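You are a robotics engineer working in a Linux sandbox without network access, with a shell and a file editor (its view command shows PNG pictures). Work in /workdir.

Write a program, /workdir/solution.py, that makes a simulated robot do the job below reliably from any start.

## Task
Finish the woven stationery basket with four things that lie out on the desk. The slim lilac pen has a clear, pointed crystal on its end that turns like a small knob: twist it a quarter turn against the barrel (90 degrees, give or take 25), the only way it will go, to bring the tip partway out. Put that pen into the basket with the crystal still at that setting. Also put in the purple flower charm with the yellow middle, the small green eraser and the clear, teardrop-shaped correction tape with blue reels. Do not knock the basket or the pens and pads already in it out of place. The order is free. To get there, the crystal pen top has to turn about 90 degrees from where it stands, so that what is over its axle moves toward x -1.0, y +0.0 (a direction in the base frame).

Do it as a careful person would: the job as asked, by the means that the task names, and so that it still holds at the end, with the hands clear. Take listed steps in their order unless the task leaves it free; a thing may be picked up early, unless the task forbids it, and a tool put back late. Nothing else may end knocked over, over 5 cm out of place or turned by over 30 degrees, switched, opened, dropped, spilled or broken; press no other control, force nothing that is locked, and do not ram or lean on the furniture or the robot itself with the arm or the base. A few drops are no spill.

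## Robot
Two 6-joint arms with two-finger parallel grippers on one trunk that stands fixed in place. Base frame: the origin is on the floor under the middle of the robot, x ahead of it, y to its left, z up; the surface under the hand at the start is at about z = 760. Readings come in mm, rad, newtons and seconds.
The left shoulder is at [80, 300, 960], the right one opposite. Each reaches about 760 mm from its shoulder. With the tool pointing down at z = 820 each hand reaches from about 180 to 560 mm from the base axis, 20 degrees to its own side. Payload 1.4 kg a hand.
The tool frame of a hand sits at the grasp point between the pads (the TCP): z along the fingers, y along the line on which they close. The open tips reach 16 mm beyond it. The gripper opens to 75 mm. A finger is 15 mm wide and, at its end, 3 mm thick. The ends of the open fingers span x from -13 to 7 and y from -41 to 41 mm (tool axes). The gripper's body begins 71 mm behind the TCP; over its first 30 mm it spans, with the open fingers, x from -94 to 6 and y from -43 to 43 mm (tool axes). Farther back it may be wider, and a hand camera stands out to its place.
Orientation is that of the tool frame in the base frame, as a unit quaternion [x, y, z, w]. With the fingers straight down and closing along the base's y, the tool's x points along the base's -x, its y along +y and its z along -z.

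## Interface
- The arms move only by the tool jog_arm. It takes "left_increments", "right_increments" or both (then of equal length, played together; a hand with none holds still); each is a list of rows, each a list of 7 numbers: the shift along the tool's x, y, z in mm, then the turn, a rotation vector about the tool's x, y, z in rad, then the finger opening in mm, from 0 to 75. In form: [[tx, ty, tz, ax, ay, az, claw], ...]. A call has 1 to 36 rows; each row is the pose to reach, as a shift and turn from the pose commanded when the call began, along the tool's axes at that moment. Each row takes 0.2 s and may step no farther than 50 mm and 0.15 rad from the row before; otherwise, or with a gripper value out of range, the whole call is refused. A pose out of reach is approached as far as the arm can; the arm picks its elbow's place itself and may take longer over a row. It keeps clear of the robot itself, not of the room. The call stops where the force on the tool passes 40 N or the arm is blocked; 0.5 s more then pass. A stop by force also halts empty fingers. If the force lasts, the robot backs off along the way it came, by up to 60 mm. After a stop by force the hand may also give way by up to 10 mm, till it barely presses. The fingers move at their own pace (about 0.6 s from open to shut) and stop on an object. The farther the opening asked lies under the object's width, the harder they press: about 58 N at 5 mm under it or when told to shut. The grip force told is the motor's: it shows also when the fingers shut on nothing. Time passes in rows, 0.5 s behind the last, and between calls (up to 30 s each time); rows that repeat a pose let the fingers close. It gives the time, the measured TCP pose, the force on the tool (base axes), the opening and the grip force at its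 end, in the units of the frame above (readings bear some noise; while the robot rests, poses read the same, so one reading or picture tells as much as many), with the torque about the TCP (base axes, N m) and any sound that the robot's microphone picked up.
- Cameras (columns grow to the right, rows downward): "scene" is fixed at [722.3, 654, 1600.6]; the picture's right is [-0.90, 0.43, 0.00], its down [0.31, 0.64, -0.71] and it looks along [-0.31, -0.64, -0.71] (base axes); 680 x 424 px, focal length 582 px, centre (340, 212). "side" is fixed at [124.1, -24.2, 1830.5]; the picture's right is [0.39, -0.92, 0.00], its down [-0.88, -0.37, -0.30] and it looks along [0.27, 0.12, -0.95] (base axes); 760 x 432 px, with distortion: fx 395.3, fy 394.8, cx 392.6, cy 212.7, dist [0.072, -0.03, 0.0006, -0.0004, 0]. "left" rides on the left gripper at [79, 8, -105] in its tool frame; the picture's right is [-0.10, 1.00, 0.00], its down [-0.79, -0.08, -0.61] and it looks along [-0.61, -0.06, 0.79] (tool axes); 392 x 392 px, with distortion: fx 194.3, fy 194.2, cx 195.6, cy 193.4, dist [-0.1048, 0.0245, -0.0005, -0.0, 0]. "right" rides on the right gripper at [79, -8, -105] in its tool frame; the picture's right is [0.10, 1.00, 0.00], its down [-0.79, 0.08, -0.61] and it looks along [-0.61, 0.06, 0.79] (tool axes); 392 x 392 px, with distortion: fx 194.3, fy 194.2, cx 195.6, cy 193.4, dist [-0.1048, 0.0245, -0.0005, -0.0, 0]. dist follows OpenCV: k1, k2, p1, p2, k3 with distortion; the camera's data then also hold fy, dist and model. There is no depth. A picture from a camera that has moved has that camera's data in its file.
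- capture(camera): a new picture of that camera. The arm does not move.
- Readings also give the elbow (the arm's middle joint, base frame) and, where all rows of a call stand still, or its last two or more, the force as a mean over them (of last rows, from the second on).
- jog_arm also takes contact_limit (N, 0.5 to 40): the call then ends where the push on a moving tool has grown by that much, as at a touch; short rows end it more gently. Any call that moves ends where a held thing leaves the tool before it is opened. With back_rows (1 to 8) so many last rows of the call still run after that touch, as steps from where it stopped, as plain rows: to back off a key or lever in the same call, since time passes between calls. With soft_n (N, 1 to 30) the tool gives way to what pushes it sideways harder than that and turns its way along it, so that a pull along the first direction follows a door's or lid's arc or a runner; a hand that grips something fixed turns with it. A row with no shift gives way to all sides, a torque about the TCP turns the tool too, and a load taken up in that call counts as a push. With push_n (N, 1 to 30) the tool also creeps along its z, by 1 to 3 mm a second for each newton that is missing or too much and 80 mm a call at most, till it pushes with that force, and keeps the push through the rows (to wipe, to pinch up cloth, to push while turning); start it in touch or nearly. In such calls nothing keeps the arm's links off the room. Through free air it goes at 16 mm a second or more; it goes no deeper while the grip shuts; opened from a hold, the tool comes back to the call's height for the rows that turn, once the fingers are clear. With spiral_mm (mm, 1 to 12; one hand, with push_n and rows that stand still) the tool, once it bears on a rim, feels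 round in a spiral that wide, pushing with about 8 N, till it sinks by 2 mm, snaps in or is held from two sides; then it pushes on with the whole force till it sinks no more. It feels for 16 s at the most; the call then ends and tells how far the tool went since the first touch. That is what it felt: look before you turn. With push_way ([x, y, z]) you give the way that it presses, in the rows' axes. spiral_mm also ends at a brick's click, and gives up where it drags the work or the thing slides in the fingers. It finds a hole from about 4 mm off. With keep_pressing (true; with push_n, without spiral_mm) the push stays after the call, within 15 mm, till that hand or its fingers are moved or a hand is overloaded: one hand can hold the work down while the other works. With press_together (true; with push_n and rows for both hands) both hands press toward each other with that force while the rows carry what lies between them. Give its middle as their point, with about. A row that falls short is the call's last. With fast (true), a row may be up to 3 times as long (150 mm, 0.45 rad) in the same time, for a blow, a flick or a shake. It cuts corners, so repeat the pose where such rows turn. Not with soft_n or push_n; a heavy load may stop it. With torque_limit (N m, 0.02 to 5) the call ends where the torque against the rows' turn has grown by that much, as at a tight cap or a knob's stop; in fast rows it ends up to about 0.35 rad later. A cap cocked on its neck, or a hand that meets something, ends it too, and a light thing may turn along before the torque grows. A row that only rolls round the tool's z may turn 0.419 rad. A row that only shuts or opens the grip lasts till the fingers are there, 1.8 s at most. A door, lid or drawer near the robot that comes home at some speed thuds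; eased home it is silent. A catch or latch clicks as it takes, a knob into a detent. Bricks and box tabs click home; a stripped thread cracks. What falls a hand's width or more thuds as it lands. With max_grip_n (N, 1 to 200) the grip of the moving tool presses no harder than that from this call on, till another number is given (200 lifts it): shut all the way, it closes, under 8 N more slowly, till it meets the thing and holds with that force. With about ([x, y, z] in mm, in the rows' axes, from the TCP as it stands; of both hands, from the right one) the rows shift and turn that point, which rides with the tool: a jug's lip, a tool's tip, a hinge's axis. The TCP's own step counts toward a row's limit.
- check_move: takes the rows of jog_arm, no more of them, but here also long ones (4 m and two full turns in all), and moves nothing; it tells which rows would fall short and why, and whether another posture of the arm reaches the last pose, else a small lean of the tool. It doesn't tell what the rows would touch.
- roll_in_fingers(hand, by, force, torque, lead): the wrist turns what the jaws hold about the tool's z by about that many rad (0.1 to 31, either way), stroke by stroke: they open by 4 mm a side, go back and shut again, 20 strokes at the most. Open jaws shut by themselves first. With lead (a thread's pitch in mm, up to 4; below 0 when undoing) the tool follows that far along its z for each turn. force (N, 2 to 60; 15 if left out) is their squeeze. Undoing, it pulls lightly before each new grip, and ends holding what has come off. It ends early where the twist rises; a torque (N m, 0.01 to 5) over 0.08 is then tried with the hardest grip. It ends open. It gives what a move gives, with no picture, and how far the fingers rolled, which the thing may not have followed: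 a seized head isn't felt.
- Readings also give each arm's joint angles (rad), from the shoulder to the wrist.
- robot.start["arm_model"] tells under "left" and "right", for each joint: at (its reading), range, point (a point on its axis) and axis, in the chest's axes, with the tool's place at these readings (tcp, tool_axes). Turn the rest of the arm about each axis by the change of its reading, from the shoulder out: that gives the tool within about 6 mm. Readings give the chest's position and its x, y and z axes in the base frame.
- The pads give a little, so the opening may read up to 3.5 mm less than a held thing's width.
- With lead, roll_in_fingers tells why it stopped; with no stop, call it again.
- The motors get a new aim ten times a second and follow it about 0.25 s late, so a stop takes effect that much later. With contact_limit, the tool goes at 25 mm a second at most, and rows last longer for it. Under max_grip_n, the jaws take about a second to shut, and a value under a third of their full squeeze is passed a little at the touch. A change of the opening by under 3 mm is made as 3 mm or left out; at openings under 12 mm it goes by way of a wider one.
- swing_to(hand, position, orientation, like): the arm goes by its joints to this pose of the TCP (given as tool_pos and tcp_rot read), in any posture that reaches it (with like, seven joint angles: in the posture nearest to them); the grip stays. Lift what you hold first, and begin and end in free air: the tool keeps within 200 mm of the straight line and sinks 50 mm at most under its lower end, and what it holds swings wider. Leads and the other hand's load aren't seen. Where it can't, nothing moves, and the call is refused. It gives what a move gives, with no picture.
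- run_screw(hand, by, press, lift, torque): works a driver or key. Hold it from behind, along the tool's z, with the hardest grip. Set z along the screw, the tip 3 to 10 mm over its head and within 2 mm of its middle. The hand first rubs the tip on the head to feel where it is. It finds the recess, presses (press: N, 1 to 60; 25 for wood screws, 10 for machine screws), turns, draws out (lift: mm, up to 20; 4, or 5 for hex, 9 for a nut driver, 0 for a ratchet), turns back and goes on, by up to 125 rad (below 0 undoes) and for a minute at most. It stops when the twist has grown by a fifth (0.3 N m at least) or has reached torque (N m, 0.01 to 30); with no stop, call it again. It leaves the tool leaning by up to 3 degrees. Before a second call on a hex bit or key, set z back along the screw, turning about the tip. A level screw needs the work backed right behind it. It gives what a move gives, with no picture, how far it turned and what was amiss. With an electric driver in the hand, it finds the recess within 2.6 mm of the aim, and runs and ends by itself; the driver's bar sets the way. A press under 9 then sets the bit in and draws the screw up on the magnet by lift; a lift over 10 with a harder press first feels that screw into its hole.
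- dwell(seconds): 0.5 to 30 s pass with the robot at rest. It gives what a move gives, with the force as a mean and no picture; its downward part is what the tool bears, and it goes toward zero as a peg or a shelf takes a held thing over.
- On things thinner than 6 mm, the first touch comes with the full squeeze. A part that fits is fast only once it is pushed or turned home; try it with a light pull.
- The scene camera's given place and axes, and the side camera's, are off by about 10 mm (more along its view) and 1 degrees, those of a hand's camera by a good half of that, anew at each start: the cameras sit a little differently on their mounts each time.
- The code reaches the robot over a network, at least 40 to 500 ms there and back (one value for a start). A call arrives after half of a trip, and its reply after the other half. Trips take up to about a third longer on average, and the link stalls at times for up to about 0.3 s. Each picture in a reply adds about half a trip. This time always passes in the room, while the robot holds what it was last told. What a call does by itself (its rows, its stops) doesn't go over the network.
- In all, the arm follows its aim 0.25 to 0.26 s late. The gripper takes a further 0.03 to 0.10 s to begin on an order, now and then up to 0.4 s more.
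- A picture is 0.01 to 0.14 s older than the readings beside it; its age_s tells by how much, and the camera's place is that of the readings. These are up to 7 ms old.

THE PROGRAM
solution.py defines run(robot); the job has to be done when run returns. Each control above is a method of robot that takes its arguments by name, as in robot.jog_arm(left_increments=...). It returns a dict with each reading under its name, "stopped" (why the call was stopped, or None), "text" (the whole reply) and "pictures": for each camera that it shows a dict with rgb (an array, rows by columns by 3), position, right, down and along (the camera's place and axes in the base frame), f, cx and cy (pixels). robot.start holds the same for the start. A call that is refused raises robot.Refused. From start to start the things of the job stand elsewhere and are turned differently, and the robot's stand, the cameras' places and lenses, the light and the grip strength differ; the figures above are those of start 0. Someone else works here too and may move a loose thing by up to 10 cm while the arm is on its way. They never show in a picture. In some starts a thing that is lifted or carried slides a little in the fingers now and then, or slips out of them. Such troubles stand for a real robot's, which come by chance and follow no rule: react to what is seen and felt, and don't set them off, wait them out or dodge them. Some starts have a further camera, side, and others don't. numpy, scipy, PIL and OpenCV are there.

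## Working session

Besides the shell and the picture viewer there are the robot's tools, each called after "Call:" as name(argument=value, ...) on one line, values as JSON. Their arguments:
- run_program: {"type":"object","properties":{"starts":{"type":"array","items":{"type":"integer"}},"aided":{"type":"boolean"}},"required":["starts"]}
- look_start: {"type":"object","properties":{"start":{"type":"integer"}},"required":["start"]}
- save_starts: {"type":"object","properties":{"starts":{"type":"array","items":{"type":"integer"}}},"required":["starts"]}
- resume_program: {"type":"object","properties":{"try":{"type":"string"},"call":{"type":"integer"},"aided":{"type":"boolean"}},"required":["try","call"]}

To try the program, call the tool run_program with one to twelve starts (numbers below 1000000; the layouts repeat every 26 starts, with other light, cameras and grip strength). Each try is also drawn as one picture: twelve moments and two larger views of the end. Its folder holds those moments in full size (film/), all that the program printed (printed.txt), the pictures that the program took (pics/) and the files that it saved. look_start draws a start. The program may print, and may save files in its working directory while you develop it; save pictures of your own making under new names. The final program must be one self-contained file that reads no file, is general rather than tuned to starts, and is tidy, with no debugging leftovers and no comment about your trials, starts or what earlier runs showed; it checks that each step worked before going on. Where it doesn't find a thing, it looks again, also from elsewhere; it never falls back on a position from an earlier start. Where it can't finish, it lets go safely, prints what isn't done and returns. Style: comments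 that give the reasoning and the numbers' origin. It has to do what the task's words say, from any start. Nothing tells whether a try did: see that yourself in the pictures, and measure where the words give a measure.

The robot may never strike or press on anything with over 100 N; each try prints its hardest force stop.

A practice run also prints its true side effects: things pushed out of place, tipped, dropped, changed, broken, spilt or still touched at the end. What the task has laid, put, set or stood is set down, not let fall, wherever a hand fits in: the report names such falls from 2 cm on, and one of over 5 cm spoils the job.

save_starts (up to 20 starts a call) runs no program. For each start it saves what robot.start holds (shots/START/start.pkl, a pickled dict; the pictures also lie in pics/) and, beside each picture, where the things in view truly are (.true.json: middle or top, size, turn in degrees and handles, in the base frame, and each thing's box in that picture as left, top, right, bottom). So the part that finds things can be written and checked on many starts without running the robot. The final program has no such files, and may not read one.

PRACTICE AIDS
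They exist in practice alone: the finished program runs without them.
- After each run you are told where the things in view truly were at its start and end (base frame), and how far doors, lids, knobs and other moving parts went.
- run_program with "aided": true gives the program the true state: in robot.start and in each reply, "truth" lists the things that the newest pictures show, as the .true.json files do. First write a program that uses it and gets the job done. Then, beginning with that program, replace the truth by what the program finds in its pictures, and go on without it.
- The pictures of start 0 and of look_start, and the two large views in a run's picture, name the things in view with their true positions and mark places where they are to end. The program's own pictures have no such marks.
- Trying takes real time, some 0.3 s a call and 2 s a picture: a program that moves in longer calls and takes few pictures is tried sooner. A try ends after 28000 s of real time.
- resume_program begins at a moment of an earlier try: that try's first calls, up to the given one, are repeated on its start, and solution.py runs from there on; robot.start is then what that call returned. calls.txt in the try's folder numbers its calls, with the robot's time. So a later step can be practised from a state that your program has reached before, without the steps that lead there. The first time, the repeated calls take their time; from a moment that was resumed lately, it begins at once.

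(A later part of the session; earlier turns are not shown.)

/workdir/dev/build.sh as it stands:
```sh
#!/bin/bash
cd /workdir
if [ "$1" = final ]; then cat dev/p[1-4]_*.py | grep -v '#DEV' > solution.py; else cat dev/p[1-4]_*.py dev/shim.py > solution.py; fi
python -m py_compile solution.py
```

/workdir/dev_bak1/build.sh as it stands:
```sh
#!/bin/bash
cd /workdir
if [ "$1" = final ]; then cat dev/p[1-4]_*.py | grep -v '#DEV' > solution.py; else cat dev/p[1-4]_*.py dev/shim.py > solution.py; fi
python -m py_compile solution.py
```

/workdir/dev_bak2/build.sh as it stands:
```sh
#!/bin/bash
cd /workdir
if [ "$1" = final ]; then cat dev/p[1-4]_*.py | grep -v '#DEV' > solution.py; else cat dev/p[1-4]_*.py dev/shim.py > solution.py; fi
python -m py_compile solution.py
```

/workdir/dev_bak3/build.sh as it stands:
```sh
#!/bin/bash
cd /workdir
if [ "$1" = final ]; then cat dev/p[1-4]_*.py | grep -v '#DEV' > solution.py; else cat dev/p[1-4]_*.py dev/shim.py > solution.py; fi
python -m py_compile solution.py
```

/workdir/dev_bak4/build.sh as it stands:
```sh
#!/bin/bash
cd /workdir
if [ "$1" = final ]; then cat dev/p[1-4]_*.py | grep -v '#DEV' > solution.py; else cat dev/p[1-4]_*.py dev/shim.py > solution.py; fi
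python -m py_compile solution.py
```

Call:
run_program(starts=[104,100,105,68], aided=true)

```text
start 104: the program ran to its end; ended at 486 s after 289 calls; force stops 0; side effects: none; picture: runs/030_start104/film.png
truly, at the start (base frame, mm): lilac crystal pen middle [330.0, -23.0, 764.0], turned 0.0 degrees; crystal pen top middle [331.0, -111.0, 766.0], turned to 0.0 degrees (shut 0.0, open 180.0); woven basket middle [683.0, 45.0, 809.0], turned -90.0 degrees; flower charm middle [303.0, 321.0, 766.0], turned -164.0 degrees; marbled eraser middle [233.0, 302.0, 765.0], turned -163.0 degrees; correction tape middle [397.0, -177.0, 766.0], turned -134.0 degrees; correction tape takeup reel middle [398.0, -179.0, 765.0], turned to 0.0 degrees (shut 0.0, open 360.0); correction tape supply reel middle [385.0, -166.0, 765.0], turned to 0.0 degrees (shut 0.0, open 360.0); floral pocket mirror middle [541.0, 205.0, 765.0], turned -130.0 degrees; order pad middle [585.0, 390.0, 764.0], turned -86.0 degrees; grey floral bag clip lever middle [570.0, 118.0, 781.0], turned to -0.0 degrees (shut 0.0, open 20.0); lemon print bag clip lever middle [577.0, 82.0, 781.0], turned to -0.0 degrees (shut 0.0, open 20.0); pink flower magnet middle [638.0, 148.0, 783.0], turned -90.0 degrees; cream note card middle [540.0, 540.0, 761.0], turned -90.0 degrees; lemon print bag clip middle [580.0, 83.0, 775.0], turned -69.0 degrees; yellow flower magnet middle [636.0, 124.0, 783.0], turned -90.0 degrees
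truly, at the end (base frame, mm): lilac crystal pen middle [702.0, 47.0, 776.0], turned 160.0 degrees; crystal pen top middle [690.0, -39.0, 785.0], turned to 95.1 degrees (shut 0.0, open 180.0); woven basket middle [683.0, 45.0, 809.0], turned -90.0 degrees; flower charm middle [640.0, 58.0, 781.0], turned -119.0 degrees; marbled eraser middle [622.0, 16.0, 784.0], turned -17.0 degrees; correction tape middle [680.0, 65.0, 780.0], turned -179.0 degrees; order pad middle [585.0, 390.0, 764.0], turned -86.0 degrees; cream note card middle [540.0, 540.0, 761.0], turned -90.0 degrees; floral pocket mirror middle [541.0, 205.0, 765.0], turned -130.0 degrees; blue card offcut middle [610.0, -570.0, 760.0], turned -28.0 degrees; green note card middle [640.0, 540.0, 761.0], turned -90.0 degrees; paper flower middle [590.0, 635.0, 760.0], turned -80.0 degrees; grey floral bag clip lever middle [569.0, 118.0, 781.0], turned to -0.0 degrees (shut 0.0, open 20.0); box lid middle [570.0, -710.0, 857.0], turned -90.0 degrees; gift box middle [570.0, -710.0, 808.0], turned -90.0 degrees; ink pad lid middle [534.0, 730.0, 775.0], turned to -0.0 degrees (shut 0.0, open 178.0)
truly, parts that move: crystal pen top turns from 0 (shut) to 180 (open) degrees: 0 at the start, 0 to 95.1 on the way, 95.1 at the end; correction tape takeup reel turns from 0 (shut) to 360 (open) degrees: 0 at the start, 0 to 0 on the way, -0 at the end; correction tape supply reel turns from 0 (shut) to 360 (open) degrees: 0 at the start, -0.4 to 0 on the way, -0.4 at the end; grey floral bag clip lever turns from 0 (shut) to 20 (open) degrees: -0 at the start, -0 to -0 on the way, -0 at the end; lemon print bag clip lever turns from 0 (shut) to 20 (open) degrees: -0 at the start, -0 to -0 on the way, -0 at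 the end; label maker power key slides from 0 (shut) to 2 (open) mm: -0 at the start, -0 to -0 on the way, -0 at the end; biscuit clip lever turns from 0 (shut) to 16 (open) degrees: -0 at the start, -0 to -0 on the way, -0 at the end; ink pad lid turns from 0 (shut) to 178 (open) degrees: -0 at the start, -0 to -0 on the way, -0 at the end
5  71.9 816. ] [ 8.2  6.2 10.4] #98 true [679.  70. 801.] in tool [-5.5 -5.7 14.9] 
PLACED tape right planned 18 moved [ 10.   6. -24.] rel [  6.  31. -32.]
search eraser left 0.06 [239.6 316.5 760. ]
look eraser 0.0 0.04 off [-11.1 -10.3 101.1]
look eraser 0.0 0.04 off [ 2.4 -3.4 37.8]
look eraser 0.0 0.05 off [-0.9  0.5 37.7]
touched [234.2 298.9 776.6] [ 1.5 -1.3 16.6]
gripped 24.8 [239.4 300.5 775.9]
lifted 24.6 [236.1 303.1 840.2] #155 true [236. 307. 829.] in tool [ 3.4  1.5 11.3] 
drop eraser left (-70, -15) 13 [-22.8  72.1  22.1  64.8  -0.1 -97.8]
low [612.1  18.8 816.7] [ 0.1 -1.4  4.3] #162 true [610.  19. 798.] in tool [-0.7  9.  16.5] 
touched [617.4  15.8 816.1] [ 8.2 -5.6 15.6] #163 true [616.  16. 798.] in tool [-0.9  8.6 16. ] 
PLACED eraser left planned 13 moved [  8.   0. -14.] rel [-59. -28. -25.]
search pen right 0.4 [337.3 -74.5 760. ]
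search pen right 0.06 [336.7 -45.7 760. ]
look pen 0.0 0.05 off [-19.5 -10.1 104.3]
look pen 0.0 0.06 off [-0.6 -2.6 37.6]
touched [326.  -55.2 779. ] [-10.6  -3.1  19.2]
gripped 6.2 [327.6 -55.6 778.9]
lifted 6.2 [325.4 -49.8 826.4] #196 true [331. -19. 811.] in tool [30.4  6.7 15.7] 
   ends [array([61. ,  1.2, 12.1])]
presented left -1.0 grip 61.01343847692327 #200 true [340.  87. 822.] in tool [23.8  2.4 11.9] 
   strips [1, 1, 1, 1] best (4, -0.8661417939394833)
pen at [ 4.5 11.7  0.7] [-1.9  1.6  0.5] vs true [-7.1  1.  -1.5]
   strips [1, 1, 2] best (3, -0.4156821152438776)
pen at [-3.9 -1.4  2. ] [-0.6 -0.2 -0.2] vs true [-4.9  4.  -5. ]
before (array([328.8,  45.4, 920.3]), array([-0.1, -0.4,  0.9]), -0.0)
closed 11.1 (array([328.7,  45.5, 920.3]), array([-0.1, -0.4,  0.9]), 0.4)
twisted 22 11.0 (array([328.7,  46.4, 919.3]), array([-0.1, -0.4,  0.9]), 23.2)
twisted 46 11.0 (array([329.6,  47.4, 918.2]), array([-0.1, -0.4,  0.9]), 47.6)
twisted 70 11.0 (array([329.7,  47.2, 918.2]), array([-0.1, -0.4,  0.9]), 71.8)
twisted 93 11.0 (array([329.6,  48.3, 918.2]), array([-0.1, -0.4,  0.9]), 95.1)
drop pen left (0, -45) 26 [-27.9  67.7  50.4   5.    4.1  79.4]
low [691.   26.7 820.6] [ 1.2 -1.9  2.1] #247 true [712.  46. 801.] in tool [27.2 -6.9 20.2] 
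touched [697.3  24.2 804.2] [10.1 -5.8 -1. ] #248 true [716.  44. 788.] in tool [26.6 -6.1 16.1] 
PLACED pen left planned 26 moved [-14.   3. -13.] rel [ 19.   2. -33.]
MOVED [('floral click pen', 21, 4), ('teal highlighter', 6, 3), ('teal highlighter cap', 4, 3), ('giant paper clip', 3, 3), ('floral pen button', 20, 0), ('floral washi tape', 4, -2)]

start 100: the program ran to its end; ended at 452 s after 280 calls; force stops 0; side effects: none; picture: runs/030_start100/film.png
truly, at the start (base frame, mm): lilac crystal pen middle [380.0, -73.0, 764.0], turned 0.0 degrees; crystal pen top middle [381.0, -161.0, 766.0], turned to 0.0 degrees (shut 0.0, open 180.0); woven basket middle [733.0, -5.0, 809.0], turned -90.0 degrees; flower charm middle [372.0, 41.0, 766.0], turned 18.0 degrees; marbled eraser middle [371.0, 227.0, 765.0], turned 7.0 degrees; correction tape middle [452.0, -236.0, 766.0], turned -48.0 degrees; correction tape supply reel middle [440.0, -247.0, 765.0], turned to -0.0 degrees (shut 0.0, open 360.0); correction tape takeup reel middle [454.0, -235.0, 765.0], turned to -0.0 degrees (shut 0.0, open 360.0); order pad middle [635.0, 340.0, 764.0], turned -86.0 degrees; floral pocket mirror middle [591.0, 155.0, 765.0], turned -130.0 degrees; cream note card middle [590.0, 490.0, 761.0], turned -90.0 degrees; long marker cap middle [621.0, -68.0, 775.0], turned 83.0 degrees; grey floral bag clip lever middle [620.0, 68.0, 781.0], turned to -0.0 degrees (shut 0.0, open 20.0); grey floral bag clip middle [622.0, 70.0, 775.0], turned -55.0 degrees; empty tape core middle [750.0, -300.0, 767.0], turned -90.0 degrees; lemon print bag clip lever middle [627.0, 32.0, 781.0], turned to -0.0 degrees (shut 0.0, open 20.0)
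truly, at the end (base frame, mm): lilac crystal pen middle [644.0, -41.0, 783.0], turned 48.0 degrees; crystal pen top middle [709.0, -99.0, 786.0], turned to 85.1 degrees (shut 0.0, open 180.0); woven basket middle [733.0, -5.0, 809.0], turned -90.0 degrees; flower charm middle [705.0, -53.0, 782.0], turned 74.0 degrees; marbled eraser middle [683.0, -26.0, 785.0], turned 145.0 degrees; correction tape middle [740.0, 15.0, 781.0], turned -167.0 degrees; order pad middle [635.0, 340.0, 764.0], turned -86.0 degrees; floral pocket mirror middle [591.0, 155.0, 765.0], turned -130.0 degrees; blue card offcut middle [660.0, -620.0, 760.0], turned -28.0 degrees
truly, parts that move: crystal pen top turns from 0 (shut) to 180 (open) degrees: 0 at the start, 0 to 85.1 on the way, 85.1 at the end; correction tape supply reel turns from 0 (shut) to 360 (open) degrees: -0 at the start, -0.2 to -0 on the way, -0.2 at the end; correction tape takeup reel turns from 0 (shut) to 360 (open) degrees: -0 at the start, -0 to -0 on the way, -0 at the end; grey floral bag clip lever turns from 0 (shut) to 20 (open) degrees: -0 at the start, -0 to -0 on the way, -0 at the end; lemon print bag clip lever turns from 0 (shut) to 20 (open) degrees: -0 at the start, -0 to -0 on the way, -0 at the end; ink pad lid turns from 0 (shut) to 178 (open) degrees: -0 at the start, -0 to -0 on the way, -0 at the end; biscuit clip lever turns from 0 (shut) to 16 (open) degrees: -0 at the start, -0 to -0 on the way, -0 at the end; floral pen button slides from 0 (shut) to 5 (open) mm: -0 at the start, -0 to -0 on the way, -0 at the end
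.6 -22.3  25.7] 
touched [715.8  38.9 821.9] [ 7.9  5.9 13.7] #107 true [724.  34. 789.] in tool [-10.4 -22.4  23.7] 
PLACED tape right planned 22 moved [ 10.  -3. -11.] rel [  2.  36. -31.]
search eraser left 0.2 [382.4 208.8 760. ]
search eraser left 0.04 [362.  214.6 760. ]
look eraser 0.0 0.05 off [ 21.    1.6 105.7]
look eraser 0.0 0.1 off [ 3.7  7.9 37.7]
look eraser 0.0 0.11 off [-2.   0.7 37.6]
touched [368.5 239.  773.1] [ 1.1 -3.6 13.1]
gripped 24.7 [363.8 239.9 772.1]
lifted 24.7 [360.9 240.7 829.4] #139 true [366. 228. 822.] in tool [-13.5   2.8   7.1] 
drop eraser left (-60, -15) 22 [-23.6  75.1  22.2  41.6  -0.3 -77.6]
low [665.4 -12.5 824.3] [ 0.7 -1.   3.2] #146 true [671. -15. 827.] in tool [-1.3 -6.2  2.2] 
touched [670.9 -18.5 792.4] [  8.9  -8.2 -15.6] #148 true [676. -23. 797.] in tool [ 0.4 -8.1  1.4] 
PLACED eraser left planned 22 moved [  7.  -3. -13.] rel [-50. -21. -24.]
search pen right 0.08 [390.3 -87.8 760. ]
look pen 0.0 0.02 off [-14.9   8.2 101.6]
look pen 0.0 0.02 off [ 1.3  3.7 38.1]
look pen 0.0 0.01 off [-0.5 -1.7 36.9]
touched [378.4 -55.6 777.5] [18.9  2.1 17.4]
gripped 6.2 [386.  -53.6 777.2]
lifted 6.2 [382.7 -57.6 825.5] #182 true [388. -76. 811.] in tool [18.3 -4.7 14.8] 
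   ends [array([95. , -1.8, 12.1])]
presented right 1.0 grip 32.985901405333024 #186 true [390. -76. 841.] in tool [-3.5  8.6 12.7] 
   strips [1, 1, 1, 1] best (4, -1.7577195247626585)
pen at [ 11.1  17.6 -28.8] [ 6.   5.7 -2.7] vs true [15.6 -0.3  4.2]
   strips [1, 1, 1] best (3, -5.239818040426362)
pen at [6.2 0.5 6.3] [ 1.3  0.5 -0.3] vs true [11.8  4.4 -2.6]
before (array([382.7, -19.9, 930. ]), array([-0.1,  0.5,  0.8]), -0.0)
closed 11.5 (array([383.8, -19.9, 930. ]), array([-0.1,  0.5,  0.8]), -0.0)
twisted 22 11.0 (array([383.7, -21.3, 934.3]), array([-0.1,  0.5,  0.9]), 16.2)
twisted 46 11.0 (array([383.7, -21.3, 934.3]), array([-0.1,  0.5,  0.9]), 38.7)
twisted 69 11.0 (array([383.8, -21.2, 934.2]), array([-0.1,  0.5,  0.9]), 61.9)
twisted 92 11.0 (array([384.9, -21.1, 932.2]), array([-0.1,  0.5,  0.9]), 85.0)
drop pen right (-60, -60) 45 [  27.5   69.    23.7   62.6    3.7 -110. ]
low [637.2 -33.  836.3] [-1.1 -0.  -4.8] #238 true [635. -47. 805.] in tool [ 4.8 24.1 24.1] 
touched [641.5 -29.4 824.4] [ 5.4  4.7 -4.4] #239 true [642. -43. 796.] in tool [ 6.6 21.6 21.9] 
PLACED pen right planned 45 moved [  1.   2. -13.] rel [-89. -36. -26.]
MOVED [('teal highlighter', 6, 2), ('teal highlighter cap', 6, 2), ('floral pen button', 2, 0)]

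start 105: the program ran to its end; ended at 482 s after 272 calls; force stops 0; side effects: none; picture: runs/030_start105/film.png
truly, at the start (base frame, mm): lilac crystal pen middle [380.0, -123.0, 764.0], turned 0.0 degrees; crystal pen top middle [381.0, -211.0, 766.0], turned to 0.0 degrees (shut 0.0, open 180.0); woven basket middle [733.0, -55.0, 809.0], turned -90.0 degrees; flower charm middle [346.0, 139.0, 766.0], turned -50.0 degrees; marbled eraser middle [368.0, 222.0, 765.0], turned -150.0 degrees; correction tape middle [378.0, -339.0, 766.0], turned 71.0 degrees; correction tape takeup reel middle [376.0, -338.0, 765.0], turned to -0.0 degrees (shut 0.0, open 360.0); correction tape supply reel middle [394.0, -345.0, 765.0], turned to -0.0 degrees (shut 0.0, open 360.0); cream note card middle [590.0, 440.0, 761.0], turned -90.0 degrees; order pad middle [635.0, 290.0, 764.0], turned -86.0 degrees; floral pocket mirror middle [591.0, 105.0, 765.0], turned -130.0 degrees; long marker cap middle [621.0, -118.0, 775.0], turned 83.0 degrees; white pencil middle [675.0, -113.0, 774.0], turned 83.0 degrees; green note card middle [690.0, 440.0, 761.0], turned -90.0 degrees; black twin marker middle [686.0, -126.0, 775.0], turned 83.0 degrees; paper flower middle [640.0, 535.0, 760.0], turned -80.0 degrees
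truly, at the end (base frame, mm): lilac crystal pen middle [660.0, -71.0, 786.0], turned 34.0 degrees; crystal pen top middle [709.0, -144.0, 785.0], turned to 90.8 degrees (shut 0.0, open 180.0); woven basket middle [729.0, -55.0, 809.0], turned -90.0 degrees; flower charm middle [710.0, -39.0, 781.0], turned 83.0 degrees; marbled eraser middle [689.0, -56.0, 791.0], turned -8.0 degrees; correction tape middle [715.0, -103.0, 788.0], turned -166.0 degrees; cream note card middle [590.0, 440.0, 761.0], turned -90.0 degrees; order pad middle [635.0, 290.0, 764.0], turned -86.0 degrees; ink pad lid middle [584.0, 630.0, 775.0], turned to -0.0 degrees (shut 0.0, open 178.0); paper flower middle [640.0, 535.0, 760.0], turned -80.0 degrees; ink pad middle [584.0, 630.0, 767.0], turned -90.0 degrees; green note card middle [690.0, 440.0, 761.0], turned -90.0 degrees; floral pocket mirror middle [591.0, 105.0, 765.0], turned -130.0 degrees; long marker cap middle [619.0, -118.0, 775.0], turned 83.0 degrees
truly, parts that move: crystal pen top turns from 0 (shut) to 180 (open) degrees: 0 at the start, 0 to 90.8 on the way, 90.8 at the end; correction tape takeup reel turns from 0 (shut) to 360 (open) degrees: -0 at the start, -0 to -0 on the way, 0 at the end; correction tape supply reel turns from 0 (shut) to 360 (open) degrees: -0 at the start, -0 to -0 on the way, 0 at the end; ink pad lid turns from 0 (shut) to 178 (open) degrees: -0 at the start, -0 to -0 on the way, -0 at the end; grey floral bag clip lever turns from 0 (shut) to 20 (open) degrees: -0 at the start, -0 to -0 on the way, -0 at the end; lemon print bag clip lever turns from 0 (shut) to 20 (open) degrees: -0 at the start, -0 to -0 on the way, -0 at the end; floral pen button slides from 0 (shut) to 5 (open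) mm: -0 at the start, -0 to -0 on the way, -0 at the end; tie-dye memo pad cover turns from 0 (shut) to 190 (open) degrees: -0 at the start, -0 to -0 on the way, -0 at the end
5.5]
gripped 24.7 [360.5 219.3 775. ]
lifted 24.6 [356.7 220.5 829.6] #126 true [359. 219. 819.] in tool [-2.9  1.2 10.5] 
drop eraser left (-50, 0) 40 [-28.4  75.4  23.4  32.8   9.6 -90.4]
low [678.7 -54.8 844.9] [ 1.2 -2.6  6.5] #132 true [686. -56. 839.] in tool [-0.8  0.1  9.4] 
touched [685.6 -58.9 800.1] [ 10.4  -7.9 -24.5] #134 true [693. -61. 795.] in tool [-0.1 -0.5  9.2] 
PLACED eraser left planned 40 moved [-3.  5. -4.] rel [-40.  -1. -18.]
search pen right 0.95 [ 387.  -197.9  760. ]
search pen right 0.07 [ 387.4 -150.4  760. ]
look pen 0.0 0.04 off [ -7.8   6.3 104.5]
look pen 0.0 0.03 off [-0.7  2.9 37.9]
look pen 0.0 0.04 off [ 2.6 -1.8 35.8]
look pen 0.0 0.03 off [ 0.  -1.8 37.9]
touched [ 380.8 -127.9  776.9] [17.2  0.4 16.9]
gripped 6.2 [ 385.5 -126.5  776.6]
lifted 6.2 [ 381.2 -130.5  828.5] #173 true [ 383. -126.  815.] in tool [-4.7 -1.6 13.4] 
   ends [array([85. ,  1.5, 11.9])]
presented right 1.0 grip 42.999986715687214 #178 true [389. -82. 838.] in tool [-6.8  3.   9.1] 
   strips [1, 1, 1, 1] best (4, -1.4852591786131033)
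pen at [  5.4 -10.   -5.2] [ 1.1 -2.2  1.2] vs true [0.3 1.3 1.3]
   strips [1, 1, 1] best (3, -1.9262156576644058)
pen at [0.9 1.2 0. ] [-0.   0.1 -0. ] vs true [0.6 2.5 0. ]
before (array([376.5, -41.5, 934.3]), array([-0.1,  0.4,  0.9]), -0.0)
closed 10.8 (array([378.9, -41.4, 935.3]), array([-0.1,  0.4,  0.9]), -0.0)
twisted 22 10.8 (array([376.6, -42.8, 937.4]), array([-0.1,  0.4,  0.9]), 21.7)
twisted 46 10.7 (array([376.5, -42.9, 938.4]), array([-0.1,  0.4,  0.9]), 44.5)
twisted 69 10.7 (array([377.7, -42.9, 938.5]), array([-0.1,  0.4,  0.9]), 67.7)
twisted 93 10.7 (array([378.8, -42.7, 936.4]), array([-0.1,  0.4,  0.9]), 90.8)
drop pen right (-60, -60) 41 [  22.9   63.    36.3   55.9    3.9 -110.5]
low [646.4 -87.8 833.2] [ 1.6 -1.9 -3.6] #229 true [645. -81. 817.] in tool [-7.6  3.4 15.5] 
touched [656.4 -82.6 805.1] [ 14.    4.3 -19.7] #231 true [657. -77. 790.] in tool [-5.4  3.2 14.8] 
PLACED pen right planned 41 moved [ 3.  5. -4.] rel [-69. -16. -23.]
MOVED [('woven basket', 4, 0), ('white pencil', 3, 1), ('beaded pen', 3, 1), ('teal highlighter', 8, 2), ('grey floral bag clip lever', 5, 0), ('grey floral bag clip', 5, 1), ('pink flower magnet', 4, 1), ('yellow flower magnet', 5, 1), ('lemon print bag clip lever', 4, 0), ('lemon print bag clip', 4, 0), ('floral click pen', 8, 0), ('giant paper clip', 4, 1), ('mint sticky note pad', 4, 1), ('teal highlighter cap', 6, 2), ('floral pen button', 8, 0)]

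start 68: the program ran to its end; ended at 508 s after 274 calls; force stops 0; side effects: none; picture: runs/030_start68/film.png
truly, at the start (base frame, mm): lilac crystal pen middle [380.0, -73.0, 764.0], turned 0.0 degrees; crystal pen top middle [381.0, -161.0, 766.0], turned to 0.0 degrees (shut 0.0, open 180.0); woven basket middle [733.0, -5.0, 809.0], turned -90.0 degrees; flower charm middle [426.0, 71.0, 766.0], turned 110.0 degrees; marbled eraser middle [329.0, 275.0, 765.0], turned -114.0 degrees; correction tape middle [431.0, -158.0, 766.0], turned 31.0 degrees; correction tape supply reel middle [439.0, -172.0, 765.0], turned to 0.0 degrees (shut 0.0, open 360.0); correction tape takeup reel middle [430.0, -156.0, 765.0], turned to 0.0 degrees (shut 0.0, open 360.0); floral pocket mirror middle [591.0, 155.0, 765.0], turned -130.0 degrees; order pad middle [635.0, 340.0, 764.0], turned -86.0 degrees; cream note card middle [590.0, 490.0, 761.0], turned -90.0 degrees; grey floral bag clip lever middle [620.0, 68.0, 781.0], turned to -0.0 degrees (shut 0.0, open 20.0); long marker cap middle [621.0, -68.0, 775.0], turned 83.0 degrees; grey floral bag clip middle [622.0, 70.0, 775.0], turned -55.0 degrees; lemon print bag clip lever middle [627.0, 32.0, 781.0], turned to -0.0 degrees (shut 0.0, open 20.0); pink flower magnet middle [688.0, 98.0, 783.0], turned -90.0 degrees
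truly, at the end (base frame, mm): lilac crystal pen middle [668.0, -30.0, 786.0], turned -163.0 degrees; crystal pen top middle [699.0, -111.0, 783.0], turned to 90.2 degrees (shut 0.0, open 180.0); woven basket middle [733.0, -5.0, 809.0], turned -90.0 degrees; flower charm middle [715.0, -44.0, 782.0], turned 172.0 degrees; marbled eraser middle [688.0, -36.0, 788.0], turned -48.0 degrees; correction tape middle [732.0, 20.0, 775.0], turned -119.0 degrees; cream note card middle [590.0, 490.0, 761.0], turned -90.0 degrees; order pad middle [635.0, 340.0, 764.0], turned -86.0 degrees; floral pocket mirror middle [591.0, 155.0, 765.0], turned -130.0 degrees; paper flower middle [640.0, 585.0, 760.0], turned -80.0 degrees; green note card middle [690.0, 490.0, 761.0], turned -90.0 degrees; ink pad lid middle [584.0, 680.0, 775.0], turned to -0.0 degrees (shut 0.0, open 178.0); ink pad middle [584.0, 680.0, 767.0], turned -90.0 degrees; blue card offcut middle [660.0, -620.0, 760.0], turned -28.0 degrees
truly, parts that move: crystal pen top turns from 0 (shut) to 180 (open) degrees: 0 at the start, 0 to 90.2 on the way, 90.2 at the end; correction tape supply reel turns from 0 (shut) to 360 (open) degrees: 0 at the start, 0 to 0 on the way, -0 at the end; correction tape takeup reel turns from 0 (shut) to 360 (open) degrees: 0 at the start, 0 to 0 on the way, -0 at the end; grey floral bag clip lever turns from 0 (shut) to 20 (open) degrees: -0 at the start, -0 to -0 on the way, -0 at the end; lemon print bag clip lever turns from 0 (shut) to 20 (open) degrees: -0 at the start, -0 to -0 on the way, -0 at the end; ink pad lid turns from 0 (shut) to 178 (open) degrees: -0 at the start, -0 to -0 on the way, -0 at the end; tie-dye memo pad cover turns from 0 (shut) to 190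 (open) degrees: -0 at the start, -0 to -0 on the way, -0 at the end; floral pen button slides from 0 (shut) to 5 (open) mm: -0 at the start, -0 to -0 on the way, -0 at the end
.4  17.5 -85.9]
low [691.   19.  839.9] [ 0.7  3.  10.2] #105 true [701.  11. 816.] in tool [18.  13.2 15.4] 
touched [698.9  24.2 817.7] [11.   9.4  1.7] #107 true [710.  16. 795.] in tool [18.3 12.8 14.4] 
PLACED tape right planned 27 moved [  6.  11. -20.] rel [-16.  33. -34.]
search eraser left 0.1 [324.9 271.4 760. ]
look eraser 0.0 0.06 off [ 2.7  4.1 99. ]
look eraser 0.0 0.06 off [-0.8 -0.6 38.3]
touched [329.6 275.7 775.4] [ 3.3 -0.9 15.4]
gripped 24.7 [329.4 274.4 775.2]
lifted 24.7 [325.1 274.7 834. ] #137 true [325. 274. 823.] in tool [-0.2 -0.6 11. ] 
drop eraser left (-50, -30) 21 [-23.9  75.8  25.4  33.8   0.2 -90.2]
low [678.3 -22.2 818. ] [-0.9 -0.3 -1.3] #144 true [683. -27. 810.] in tool [ 2.5  1.4 10. ] 
touched [683.4 -24.8 803. ] [ 6.9 -4.1 -2.8] #145 true [688. -30. 797.] in tool [2.9 0.2 8.7] 
PLACED eraser left planned 21 moved [-2. -6. -9.] rel [-47. -31. -21.]
search pen right 0.05 [ 387.7 -101.6  760. ]
look pen 0.0 0.02 off [-23.4   4.  103.8]
look pen 0.0 0.03 off [-0.8  2.8 35.9]
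touched [378.6 -61.6 778.6] [18.3  2.  18.6]
gripped 6.1 [386.4 -59.4 778. ]
lifted 6.1 [381.4 -63.8 826.5] #176 true [385. -76. 811.] in tool [12.  -3.3 15.7] 
   ends [array([89.9, -2. , 12.2])]
presented right 1.0 grip 38.08436643462244 #181 true [393. -79. 845.] in tool [-0.6  6.3  8.8] 
   strips [1, 2, 1, 1] best (4, -1.3977153113117007)
pen at [11.2 -2.3 -5.1] [ 2.8  1.1 -0.3] vs true [0.4 1.7 0.3]
   strips [1, 1, 1] best (3, -0.9683124105335135)
pen at [ 1.4 -0.8  0.7] [ 0.5  0.2 -0.1] vs true [-0.2  1.9 -1.4]
before (array([383.3, -32.3, 937.8]), array([-0.1,  0.5,  0.9]), -0.0)
closed 10.6 (array([384.5, -32.4, 937.9]), array([-0.1,  0.5,  0.9]), -0.0)
twisted 22 10.6 (array([383.3, -33.7, 942. ]), array([-0.1,  0.4,  0.9]), 20.7)
twisted 46 10.6 (array([384.3, -33.9, 943.1]), array([-0.1,  0.4,  0.9]), 43.6)
twisted 69 10.6 (array([384.3, -33.9, 944.1]), array([-0.1,  0.4,  0.9]), 67.2)
twisted 92 10.6 (array([384.4, -33.8, 943.1]), array([-0.1,  0.4,  0.9]), 90.2)
drop pen right (-50, -60) 43 [  27.    69.7   24.8   56.9    4.6 -110.3]
low [652.1 -29.2 837.6] [-0.9 -0.4 -1.2] #231 true [657. -35. 814.] in tool [ 4.8 12.6 20.8] 
touched [661.7 -24.7 816.3] [11.   5.2 -9.9] #233 true [669. -32. 794.] in tool [ 7.3 12.7 19.7] 
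PLACED pen right planned 43 moved [ 0.  2. -9.] rel [-65. -25. -23.]
MOVED [('white pencil', 2, 0), ('teal highlighter', 4, 1), ('floral click pen', 5, 1), ('teal highlighter cap', 4, 2), ('floral pen button', 7, 0)]
```

```bash
cd /workdir; dev/build.sh final; cp solution.py dev/final_v2.py; awk 'length>100{print FILENAME": "FNR": "length}' solution.py; grep -n "DEV\|print(" solution.py
```

```text
913:                print(f"Trouble: {trouble}.")
938:        print("Nothing is done: the basket was not found.")
951:        print(f"Not done: the {name} is not in the basket.")
953:        print("Not done: the crystal is not at a quarter turn.")
```

Call:
run_program(starts=[116,117,118,119,120,121,122,123,124,125,126,127])

```text
start 116: the program ran to its end; ended at 431 s after 250 calls; force stops 0; side effects: none; picture: runs/031_start116/film.png
truly, at the start (base frame, mm): lilac crystal pen middle [380.0, -73.0, 764.0], turned 0.0 degrees; crystal pen top middle [381.0, -161.0, 766.0], turned to 0.0 degrees (shut 0.0, open 180.0); woven basket middle [733.0, -5.0, 809.0], turned -90.0 degrees; flower charm middle [309.0, 228.0, 766.0], turned -172.0 degrees; marbled eraser middle [484.0, 208.0, 765.0], turned -7.0 degrees; correction tape middle [468.0, -169.0, 766.0], turned -26.0 degrees; correction tape supply reel middle [460.0, -184.0, 765.0], turned to -0.0 degrees (shut 0.0, open 360.0); correction tape takeup reel middle [469.0, -167.0, 765.0], turned to -0.0 degrees (shut 0.0, open 360.0); floral pocket mirror middle [591.0, 155.0, 765.0], turned -130.0 degrees; order pad middle [635.0, 340.0, 764.0], turned -86.0 degrees; cream note card middle [590.0, 490.0, 761.0], turned -90.0 degrees; grey floral bag clip lever middle [620.0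, 68.0, 781.0], turned to -0.0 degrees (shut 0.0, open 20.0); long marker cap middle [621.0, -68.0, 775.0], turned 83.0 degrees; grey floral bag clip middle [622.0, 70.0, 775.0], turned -55.0 degrees; lemon print bag clip lever middle [627.0, 32.0, 781.0], turned to -0.0 degrees (shut 0.0, open 20.0); pink flower magnet middle [688.0, 98.0, 783.0], turned -90.0 degrees
truly, at the end (base frame, mm): lilac crystal pen middle [634.0, -21.0, 786.0], turned -145.0 degrees; crystal pen top middle [688.0, -91.0, 784.0], turned to 90.2 degrees (shut 0.0, open 180.0); woven basket middle [733.0, -5.0, 809.0], turned -90.0 degrees; flower charm middle [723.0, -43.0, 784.0], turned -152.0 degrees; marbled eraser middle [700.0, -15.0, 786.0], turned 162.0 degrees; correction tape middle [762.0, -41.0, 786.0], turned 20.0 degrees; cream note card middle [590.0, 490.0, 761.0], turned -90.0 degrees; order pad middle [635.0, 340.0, 764.0], turned -86.0 degrees; floral pocket mirror middle [591.0, 155.0, 765.0], turned -130.0 degrees; paper flower middle [640.0, 585.0, 760.0], turned -80.0 degrees; green note card middle [690.0, 490.0, 761.0], turned -90.0 degrees; ink pad lid middle [584.0, 680.0, 775.0], turned to -0.0 degrees (shut 0.0, open 178.0); ink pad middle [584.0, 680.0, 767.0], turned -90.0 degrees; blue card offcut middle [660.0, -620.0, 760.0], turned -28.0 degrees
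truly, parts that move: crystal pen top turns from 0 (shut) to 180 (open) degrees: 0 at the start, 0 to 90.2 on the way, 90.2 at the end; correction tape supply reel turns from 0 (shut) to 360 (open) degrees: -0 at the start, -0 to -0 on the way, -0 at the end; correction tape takeup reel turns from 0 (shut) to 360 (open) degrees: -0 at the start, -0 to -0 on the way, -0 at the end; grey floral bag clip lever turns from 0 (shut) to 20 (open) degrees: -0 at the start, -0 to -0 on the way, -0 at the end; lemon print bag clip lever turns from 0 (shut) to 20 (open) degrees: -0 at the start, -0 to -0 on the way, -0 at the end; ink pad lid turns from 0 (shut) to 178 (open) degrees: -0 at the start, -0 to -0 on the way, -0 at the end; tomato gift tag turns from -40 (shut) to 40 (open) degrees: -0 at the start, -0 to -0 on the way, -0 at the end; tie-dye memo pad cover turns from 0 (shut) to 190 (open) degrees: -0 at the start, -0 to -0 on the way, -0 at the end

start 117: the program ran to its end; ended at 878 s after 602 calls; force stops 0; side effects: none; picture: runs/031_start117/film.png
truly, at the start (base frame, mm): lilac crystal pen middle [280.0, -123.0, 764.0], turned 0.0 degrees; crystal pen top middle [281.0, -211.0, 766.0], turned to 0.0 degrees (shut 0.0, open 180.0); woven basket middle [633.0, -55.0, 809.0], turned -90.0 degrees; flower charm middle [395.0, 95.0, 766.0], turned 104.0 degrees; marbled eraser middle [386.0, 221.0, 765.0], turned 83.0 degrees; correction tape middle [247.0, -274.0, 766.0], turned -96.0 degrees; order pad middle [535.0, 290.0, 764.0], turned -86.0 degrees; correction tape takeup reel middle [249.0, -274.0, 765.0], turned to -0.0 degrees (shut 0.0, open 360.0); cream note card middle [490.0, 440.0, 761.0], turned -90.0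 degrees; correction tape supply reel middle [230.0, -272.0, 765.0], turned to -0.0 degrees (shut 0.0, open 360.0); long marker cap middle [521.0, -118.0, 775.0], turned 83.0 degrees; floral pocket mirror middle [491.0, 105.0, 765.0], turned -130.0 degrees; green note card middle [590.0, 440.0, 761.0], turned -90.0 degrees; white pencil middle [575.0, -113.0, 774.0], turned 83.0 degrees; empty tape core middle [650.0, -350.0, 767.0], turned -90.0 degrees; black twin marker middle [586.0, -126.0, 775.0], turned 83.0 degrees
truly, at the end (base frame, mm): lilac crystal pen middle [604.0, -56.0, 787.0], turned 82.0 degrees; crystal pen top middle [656.0, -127.0, 785.0], turned to 91.8 degrees (shut 0.0, open 180.0); woven basket middle [633.0, -55.0, 809.0], turned -90.0 degrees; flower charm middle [608.0, -29.0, 776.0], turned -102.0 degrees; marbled eraser middle [571.0, -80.0, 783.0], turned 158.0 degrees; correction tape middle [240.0, -373.0, 766.0], turned -127.0 degrees; correction tape takeup reel middle [241.0, -374.0, 765.0], turned to 0.0 degrees (shut 0.0, open 360.0); correction tape supply reel middle [226.0, -363.0, 765.0], turned to 0.0 degrees (shut 0.0, open 360.0); cream note card middle [490.0, 440.0, 761.0], turned -90.0 degrees; order pad middle [535.0, 290.0, 764.0], turned -86.0 degrees; paper flower middle [540.0, 535.0, 760.0], turned -80.0 degrees; green note card middle [590.0, 440.0, 761.0], turned -90.0 degrees; ink pad lid middle [484.0, 630.0, 775.0], turned to -0.0 degrees (shut 0.0, open 178.0); ink pad middle [484.0, 630.0, 767.0], turned -90.0 degrees; empty tape core middle [650.0, -350.0, 767.0], turned -90.0 degrees; long marker cap middle [521.0, -118.0, 775.0], turned 83.0 degrees
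truly, parts that move: crystal pen top turns from 0 (shut) to 180 (open) degrees: 0 at the start, 0 to 91.9 on the way, 91.8 at the end; correction tape takeup reel turns from 0 (shut) to 360 (open) degrees: -0 at the start, -0 to -0 on the way, 0 at the end; correction tape supply reel turns from 0 (shut) to 360 (open) degrees: -0 at the start, -0 to -0 on the way, 0 at the end; ink pad lid turns from 0 (shut) to 178 (open) degrees: -0 at the start, -0 to -0 on the way, -0 at the end; blue pocket notebook cover turns from 0 (shut) to 175 (open) degrees: -0 at the start, -0 to -0 on the way, -0 at the end; grey floral bag clip lever turns from 0 (shut) to 20 (open) degrees: -0 at the start, -0 to -0 on the way, -0 at the end; lemon print bag clip lever turns from 0 (shut) to 20 (open) degrees: -0 at the start, -0 to -0 on the way, -0 at the end; biscuit clip lever turns from 0 (shut) to 16 (open) degrees: -0 at the start, -0 to -0 on the way, -0 at the end
Trouble: the tape is out of the right arm's reach.
Trouble: the tape lies where neither hand can take it.
Trouble: the tape is out of the right arm's reach.
Trouble: the tape is out of the right arm's reach.
Trouble: the tape is out of the right arm's reach.
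Trouble: the tape is out of the right arm's reach.
Not done: the tape is not in the basket.

start 118: the program ran to its end; ended at 411 s after 243 calls; force stops 0; side effects: none; picture: runs/031_start118/film.png
truly, at the start (base frame, mm): lilac crystal pen middle [330.0, -73.0, 764.0], turned 0.0 degrees; crystal pen top middle [331.0, -161.0, 766.0], turned to 0.0 degrees (shut 0.0, open 180.0); woven basket middle [683.0, -5.0, 809.0], turned -90.0 degrees; flower charm middle [431.0, 167.0, 766.0], turned -95.0 degrees; marbled eraser middle [389.0, 295.0, 765.0], turned -87.0 degrees; correction tape middle [406.0, -169.0, 766.0], turned -79.0 degrees; correction tape supply reel middle [389.0, -173.0, 765.0], turned to -0.0 degrees (shut 0.0, open 360.0); correction tape takeup reel middle [408.0, -169.0, 765.0], turned to -0.0 degrees (shut 0.0, open 360.0); order pad middle [585.0, 340.0, 764.0], turned -86.0 degrees; floral pocket mirror middle [541.0, 155.0, 765.0], turned -130.0 degrees; cream note card middle [540.0, 490.0, 761.0], turned -90.0 degrees; long marker cap middle [571.0, -68.0, 775.0], turned 83.0 degrees; grey floral bag clip lever middle [570.0, 68.0, 781.0], turned to -0.0 degrees (shut 0.0, open 20.0); grey floral bag clip middle [572.0, 70.0, 775.0], turned -55.0 degrees; empty tape core middle [700.0, -300.0, 767.0], turned -90.0 degrees; pink flower magnet middle [638.0, 98.0, 783.0], turned -90.0 degrees
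truly, at the end (base frame, mm): lilac crystal pen middle [677.0, -105.0, 782.0], turned 56.0 degrees; crystal pen top middle [681.0, -18.0, 793.0], turned to 93.0 degrees (shut 0.0, open 180.0); woven basket middle [683.0, -5.0, 809.0], turned -90.0 degrees; flower charm middle [654.0, -44.0, 782.0], turned -39.0 degrees; marbled eraser middle [641.0, -21.0, 791.0], turned -28.0 degrees; correction tape middle [690.0, 8.0, 782.0], turned -151.0 degrees; cream note card middle [540.0, 490.0, 761.0], turned -90.0 degrees; order pad middle [585.0, 340.0, 764.0], turned -86.0 degrees; floral pocket mirror middle [541.0, 155.0, 765.0], turned -130.0 degrees; paper flower middle [590.0, 585.0, 760.0], turned -80.0 degrees; green note card middle [640.0, 490.0, 761.0], turned -90.0 degrees; ink pad lid middle [534.0, 680.0, 775.0], turned to -0.0 degrees (shut 0.0, open 178.0); ink pad middle [534.0, 680.0, 767.0], turned -90.0 degrees; blue card offcut middle [610.0, -620.0, 760.0], turned -28.0 degrees; empty tape core middle [700.0, -300.0, 767.0], turned -90.0 degrees; label maker power key middle [737.0, -442.0, 801.0], slid to -0.0 (shut 0.0, open 2.0)
truly, parts that move: crystal pen top turns from 0 (shut) to 180 (open) degrees: 0 at the start, 0 to 93 on the way, 93 at the end; correction tape supply reel turns from 0 (shut) to 360 (open) degrees: -0 at the start, -0 to -0 on the way, -0 at the end; correction tape takeup reel turns from 0 (shut) to 360 (open) degrees: -0 at the start, -0 to -0 on the way, -0 at the end; grey floral bag clip lever turns from 0 (shut) to 20 (open) degrees: -0 at the start, -0 to -0 on the way, -0 at the end; ink pad lid turns from 0 (shut) to 178 (open) degrees: -0 at the start, -0 to -0 on the way, -0 at the end; lemon print bag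 clip lever turns from 0 (shut) to 20 (open) degrees: -0 at the start, -0 to -0 on the way, -0 at the end; biscuit clip lever turns from 0 (shut) to 16 (open) degrees: -0 at the start, -0 to -0 on the way, -0 at the end; rainbow pocket notebook cover turns from 0 (shut) to 175 (open) degrees: -0 at the start, -0 to -0 on the way, -0 at the end

start 119: the program ran to its end; ended at 429 s after 256 calls; force stops 0; side effects: none; picture: runs/031_start119/film.png
truly, at the start (base frame, mm): lilac crystal pen middle [330.0, -73.0, 764.0], turned 0.0 degrees; crystal pen top middle [331.0, -161.0, 766.0], turned to 0.0 degrees (shut 0.0, open 180.0); woven basket middle [683.0, -5.0, 809.0], turned -90.0 degrees; flower charm middle [413.0, 207.0, 766.0], turned -103.0 degrees; marbled eraser middle [272.0, 175.0, 765.0], turned 77.0 degrees; correction tape middle [307.0, -290.0, 766.0], turned -144.0 degrees; correction tape takeup reel middle [308.0, -292.0, 765.0], turned to -0.0 degrees (shut 0.0, open 360.0); correction tape supply reel middle [297.0, -277.0, 765.0], turned to -0.0 degrees (shut 0.0, open 360.0); order pad middle [585.0, 340.0, 764.0], turned -86.0 degrees; floral pocket mirror middle [541.0, 155.0, 765.0], turned -130.0 degrees; cream note card middle [540.0, 490.0, 761.0], turned -90.0 degrees; grey floral bag clip lever middle [570.0, 68.0, 781.0], turned to -0.0 degrees (shut 0.0, open 20.0); long marker cap middle [571.0, -68.0, 775.0], turned 83.0 degrees; grey floral bag clip middle [572.0, 70.0, 775.0], turned -55.0 degrees; empty tape core middle [700.0, -300.0, 767.0], turned -90.0 degrees; green note card middle [640.0, 490.0, 761.0], turned -90.0 degrees
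truly, at the end (base frame, mm): lilac crystal pen middle [677.0, -100.0, 784.0], turned 178.0 degrees; crystal pen top middle [687.0, -13.0, 788.0], turned to 94.5 degrees (shut 0.0, open 180.0); woven basket middle [683.0, -5.0, 809.0], turned -90.0 degrees; flower charm middle [632.0, -3.0, 784.0], turned -36.0 degrees; marbled eraser middle [648.0, 15.0, 785.0], turned -28.0 degrees; correction tape middle [703.0, 15.0, 783.0], turned -172.0 degrees; cream note card middle [540.0, 490.0, 761.0], turned -90.0 degrees; order pad middle [585.0, 340.0, 764.0], turned -86.0 degrees; floral pocket mirror middle [541.0, 155.0, 765.0], turned -130.0 degrees; paper flower middle [590.0, 585.0, 760.0], turned -80.0 degrees; green note card middle [640.0, 490.0, 761.0], turned -90.0 degrees; blue card offcut middle [610.0, -620.0, 760.0], turned -28.0 degrees; empty tape core middle [700.0, -300.0, 767.0], turned -90.0 degrees; label maker power key middle [737.0, -442.0, 801.0], slid to -0.0 (shut 0.0, open 2.0); grey floral bag clip lever middle [569.0, 68.0, 781.0], turned to -0.0 degrees (shut 0.0, open 20.0); box lid middle [570.0, -760.0, 857.0], turned -90.0 degrees
truly, parts that move: crystal pen top turns from 0 (shut) to 180 (open) degrees: 0 at the start, 0 to 94.5 on the way, 94.5 at the end; correction tape takeup reel turns from 0 (shut) to 360 (open) degrees: -0 at the start, -0.3 to -0 on the way, -0.3 at the end; correction tape supply reel turns from 0 (shut) to 360 (open) degrees: -0 at the start, -1.6 to -0 on the way, -1.6 at the end; grey floral bag clip lever turns from 0 (shut) to 20 (open) degrees: -0 at the start, -0 to -0 on the way, -0 at the end; ink pad lid turns from 0 (shut) to 178 (open) degrees: -0 at the start, -0 to -0 on the way, -0 at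 the end; lemon print bag clip lever turns from 0 (shut) to 20 (open) degrees: -0 at the start, -0 to -0 on the way, -0 at the end; label maker power key slides from 0 (shut) to 2 (open) mm: -0 at the start, -0 to -0 on the way, -0 at the end; biscuit clip lever turns from 0 (shut) to 16 (open) degrees: -0 at the start, -0 to -0 on the way, -0 at the end

start 120: the program ran to its end; ended at 570 s after 337 calls; force stops 0; side effects: flower charm was let fall 3 cm into its place; picture: runs/031_start120/film.png
truly, at the start (base frame, mm): lilac crystal pen middle [380.0, -73.0, 764.0], turned 0.0 degrees; crystal pen top middle [381.0, -161.0, 766.0], turned to 0.0 degrees (shut 0.0, open 180.0); woven basket middle [733.0, -5.0, 809.0], turned -90.0 degrees; flower charm middle [426.0, 71.0, 766.0], turned 110.0 degrees; marbled eraser middle [329.0, 275.0, 765.0], turned -114.0 degrees; correction tape middle [431.0, -158.0, 766.0], turned 31.0 degrees; correction tape supply reel middle [439.0, -172.0, 765.0], turned to 0.0 degrees (shut 0.0, open 360.0); correction tape takeup reel middle [430.0, -156.0, 765.0], turned to 0.0 degrees (shut 0.0, open 360.0); order pad middle [635.0, 340.0, 764.0], turned -86.0 degrees; floral pocket mirror middle [591.0, 155.0, 765.0], turned -130.0 degrees; cream note card middle [590.0, 490.0, 761.0], turned -90.0 degrees; long marker cap middle [621.0, -68.0, 775.0], turned 83.0 degrees; grey floral bag clip lever middle [620.0, 68.0, 781.0], turned to -0.0 degrees (shut 0.0, open 20.0); grey floral bag clip middle [622.0, 70.0, 775.0], turned -55.0 degrees; lemon print bag clip lever middle [627.0, 32.0, 781.0], turned to -0.0 degrees (shut 0.0, open 20.0); pink flower magnet middle [688.0, 98.0,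 783.0], turned -90.0 degrees
truly, at the end (base frame, mm): lilac crystal pen middle [751.0, 2.0, 776.0], turned 165.0 degrees; crystal pen top middle [744.0, -85.0, 784.0], turned to 91.2 degrees (shut 0.0, open 180.0); woven basket middle [733.0, -5.0, 809.0], turned -90.0 degrees; flower charm middle [722.0, -44.0, 778.0], turned 167.0 degrees; marbled eraser middle [694.0, -35.0, 784.0], turned -58.0 degrees; correction tape middle [765.0, -32.0, 775.0], turned 24.0 degrees; cream note card middle [590.0, 490.0, 761.0], turned -90.0 degrees; order pad middle [635.0, 340.0, 764.0], turned -86.0 degrees; floral pocket mirror middle [591.0, 155.0, 765.0], turned -130.0 degrees; paper flower middle [640.0, 585.0, 760.0], turned -80.0 degrees; green note card middle [690.0, 490.0, 761.0], turned -90.0 degrees; ink pad lid middle [584.0, 680.0, 775.0], turned to -0.0 degrees (shut 0.0, open 178.0); ink pad middle [584.0, 680.0, 767.0], turned -90.0 degrees; blue card offcut middle [660.0, -620.0, 760.0], turned -28.0 degrees
truly, parts that move: crystal pen top turns from 0 (shut) to 180 (open) degrees: 0 at the start, 0 to 91.2 on the way, 91.2 at the end; correction tape supply reel turns from 0 (shut) to 360 (open) degrees: 0 at the start, 0 to 1 on the way, 1 at the end; correction tape takeup reel turns from 0 (shut) to 360 (open) degrees: 0 at the start, 0 to 0.1 on the way, 0.1 at the end; grey floral bag clip lever turns from 0 (shut) to 20 (open) degrees: -0 at the start, -0 to -0 on the way, -0 at the end; lemon print bag clip lever turns from 0 (shut) to 20 (open) degrees: -0 at the start, -0 to -0 on the way, -0 at the end; ink pad lid turns from 0 (shut) to 178 (open) degrees: -0 at the start, -0 to -0 on the way, -0 at the end; tie-dye memo pad cover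 turns from 0 (shut) to 190 (open) degrees: -0 at the start, -0 to -0 on the way, -0 at the end; tomato gift tag turns from -40 (shut) to 40 (open) degrees: -0 at the start, -0 to -0 on the way, -0 at the end
Trouble: stopped in row 10 (right hand): the held thing left the tool; the commanded pose is now the measured one.
Trouble: stopped in row 6 (right hand): the held thing left the tool; the commanded pose is now the measured one.

start 121: the program ran to its end; ended at 1731 s after 1220 calls; force stops 0; side effects: flower charm was let fall 2 cm into its place; picture: runs/031_start121/film.png
truly, at the start (base frame, mm): lilac crystal pen middle [380.0, -123.0, 764.0], turned 0.0 degrees; crystal pen top middle [381.0, -211.0, 766.0], turned to 0.0 degrees (shut 0.0, open 180.0); woven basket middle [733.0, -55.0, 809.0], turned -90.0 degrees; flower charm middle [355.0, 181.0, 766.0], turned -50.0 degrees; marbled eraser middle [502.0, 289.0, 765.0], turned -82.0 degrees; correction tape middle [531.0, -329.0, 766.0], turned 94.0 degrees; correction tape takeup reel middle [529.0, -329.0, 765.0], turned to -0.0 degrees (shut 0.0, open 360.0); correction tape supply reel middle [548.0, -328.0, 765.0], turned to -0.0 degrees (shut 0.0, open 360.0); order pad middle [635.0, 290.0, 764.0], turned -86.0 degrees; cream note card middle [590.0, 440.0, 761.0], turned -90.0 degrees; floral pocket mirror middle [591.0, 105.0, 765.0], turned -130.0 degrees; long marker cap middle [621.0, -118.0, 775.0], turned 83.0 degrees; green note card middle [690.0, 440.0, 761.0], turned -90.0 degrees; white pencil middle [675.0, -113.0, 774.0], turned 83.0 degrees; black twin marker middle [686.0, -126.0, 775.0], turned 83.0 degrees; paper flower middle [640.0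, 535.0, 760.0], turned -80.0 degrees
truly, at the end (base frame, mm): lilac crystal pen middle [735.0, -160.0, 785.0], turned 161.0 degrees; crystal pen top middle [764.0, -77.0, 783.0], turned to 94.4 degrees (shut 0.0, open 180.0); woven basket middle [733.0, -55.0, 809.0], turned -90.0 degrees; flower charm middle [709.0, -96.0, 783.0], turned -20.0 degrees; marbled eraser middle [718.0, -54.0, 783.0], turned -27.0 degrees; correction tape middle [564.0, -245.0, 766.0], turned 70.0 degrees; cream note card middle [590.0, 440.0, 761.0], turned -90.0 degrees; correction tape takeup reel middle [563.0, -244.0, 765.0], turned to 0.0 degrees (shut 0.0, open 360.0); correction tape supply reel middle [580.0, -250.0, 765.0], turned to 0.0 degrees (shut 0.0, open 360.0); order pad middle [635.0, 290.0, 764.0], turned -86.0 degrees; paper flower middle [640.0, 535.0, 760.0], turned -80.0 degrees; ink pad lid middle [584.0, 630.0, 775.0], turned to -0.0 degrees (shut 0.0, open 178.0); ink pad middle [584.0, 630.0, 767.0], turned -90.0 degrees; green note card middle [690.0, 440.0, 761.0], turned -90.0 degrees; floral pocket mirror middle [591.0, 105.0, 765.0], turned -130.0 degrees; long marker cap middle [621.0, -123.0, 775.0], turned 85.0 degrees
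truly, parts that move: crystal pen top turns from 0 (shut) to 180 (open) degrees: 0 at the start, 0 to 94.4 on the way, 94.4 at the end; correction tape takeup reel turns from 0 (shut) to 360 (open) degrees: -0 at the start, -0 to -0 on the way, 0 at the end; correction tape supply reel turns from 0 (shut) to 360 (open) degrees: -0 at the start, -0 to -0 on the way, 0 at the end; ink pad lid turns from 0 (shut) to 178 (open) degrees: -0 at the start, -0 to -0 on the way, -0 at the end; grey floral bag clip lever turns from 0 (shut) to 20 (open) degrees: -0 at the start, -0 to -0 on the way, -0 at the end; lemon print bag clip lever turns from 0 (shut) to 20 (open) degrees: -0 at the start, -0 to -0 on the way, -0 at the end; tie-dye memo pad cover turns from 0 (shut) to 190 (open) degrees: -0 at the start, -0 to -0 on the way, -0 at the end; biscuit clip lever turns from 0 (shut) to 16 (open) degrees: -0 at the start, -0 to -0 on the way, -0 at the end
Trouble: the tape is out of the right arm's reach.
Trouble: the tape lies where neither hand can take it.
Trouble: the tape lies where neither hand can take it.
Trouble: the tape lies where neither hand can take it.
Trouble: the tape lies where neither hand can take it.
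Trouble: the tape lies where neither hand can take it.
Trouble: stopped in row 6 (right hand): the held thing left the tool; the commanded pose is now the measured one.
Trouble: the tape lies where neither hand can take it.
Trouble: the tape lies where neither hand can take it.
Trouble: the tape lies where neither hand can take it.
Trouble: the tape lies where neither hand can take it.
Trouble: the tape lies where neither hand can take it.
Trouble: the tape lies where neither hand can take it.
Not done: the tape is not in the basket.

start 122: the program ran to its end; ended at 518 s after 314 calls; force stops 0; side effects: none; picture: runs/031_start122/film.png
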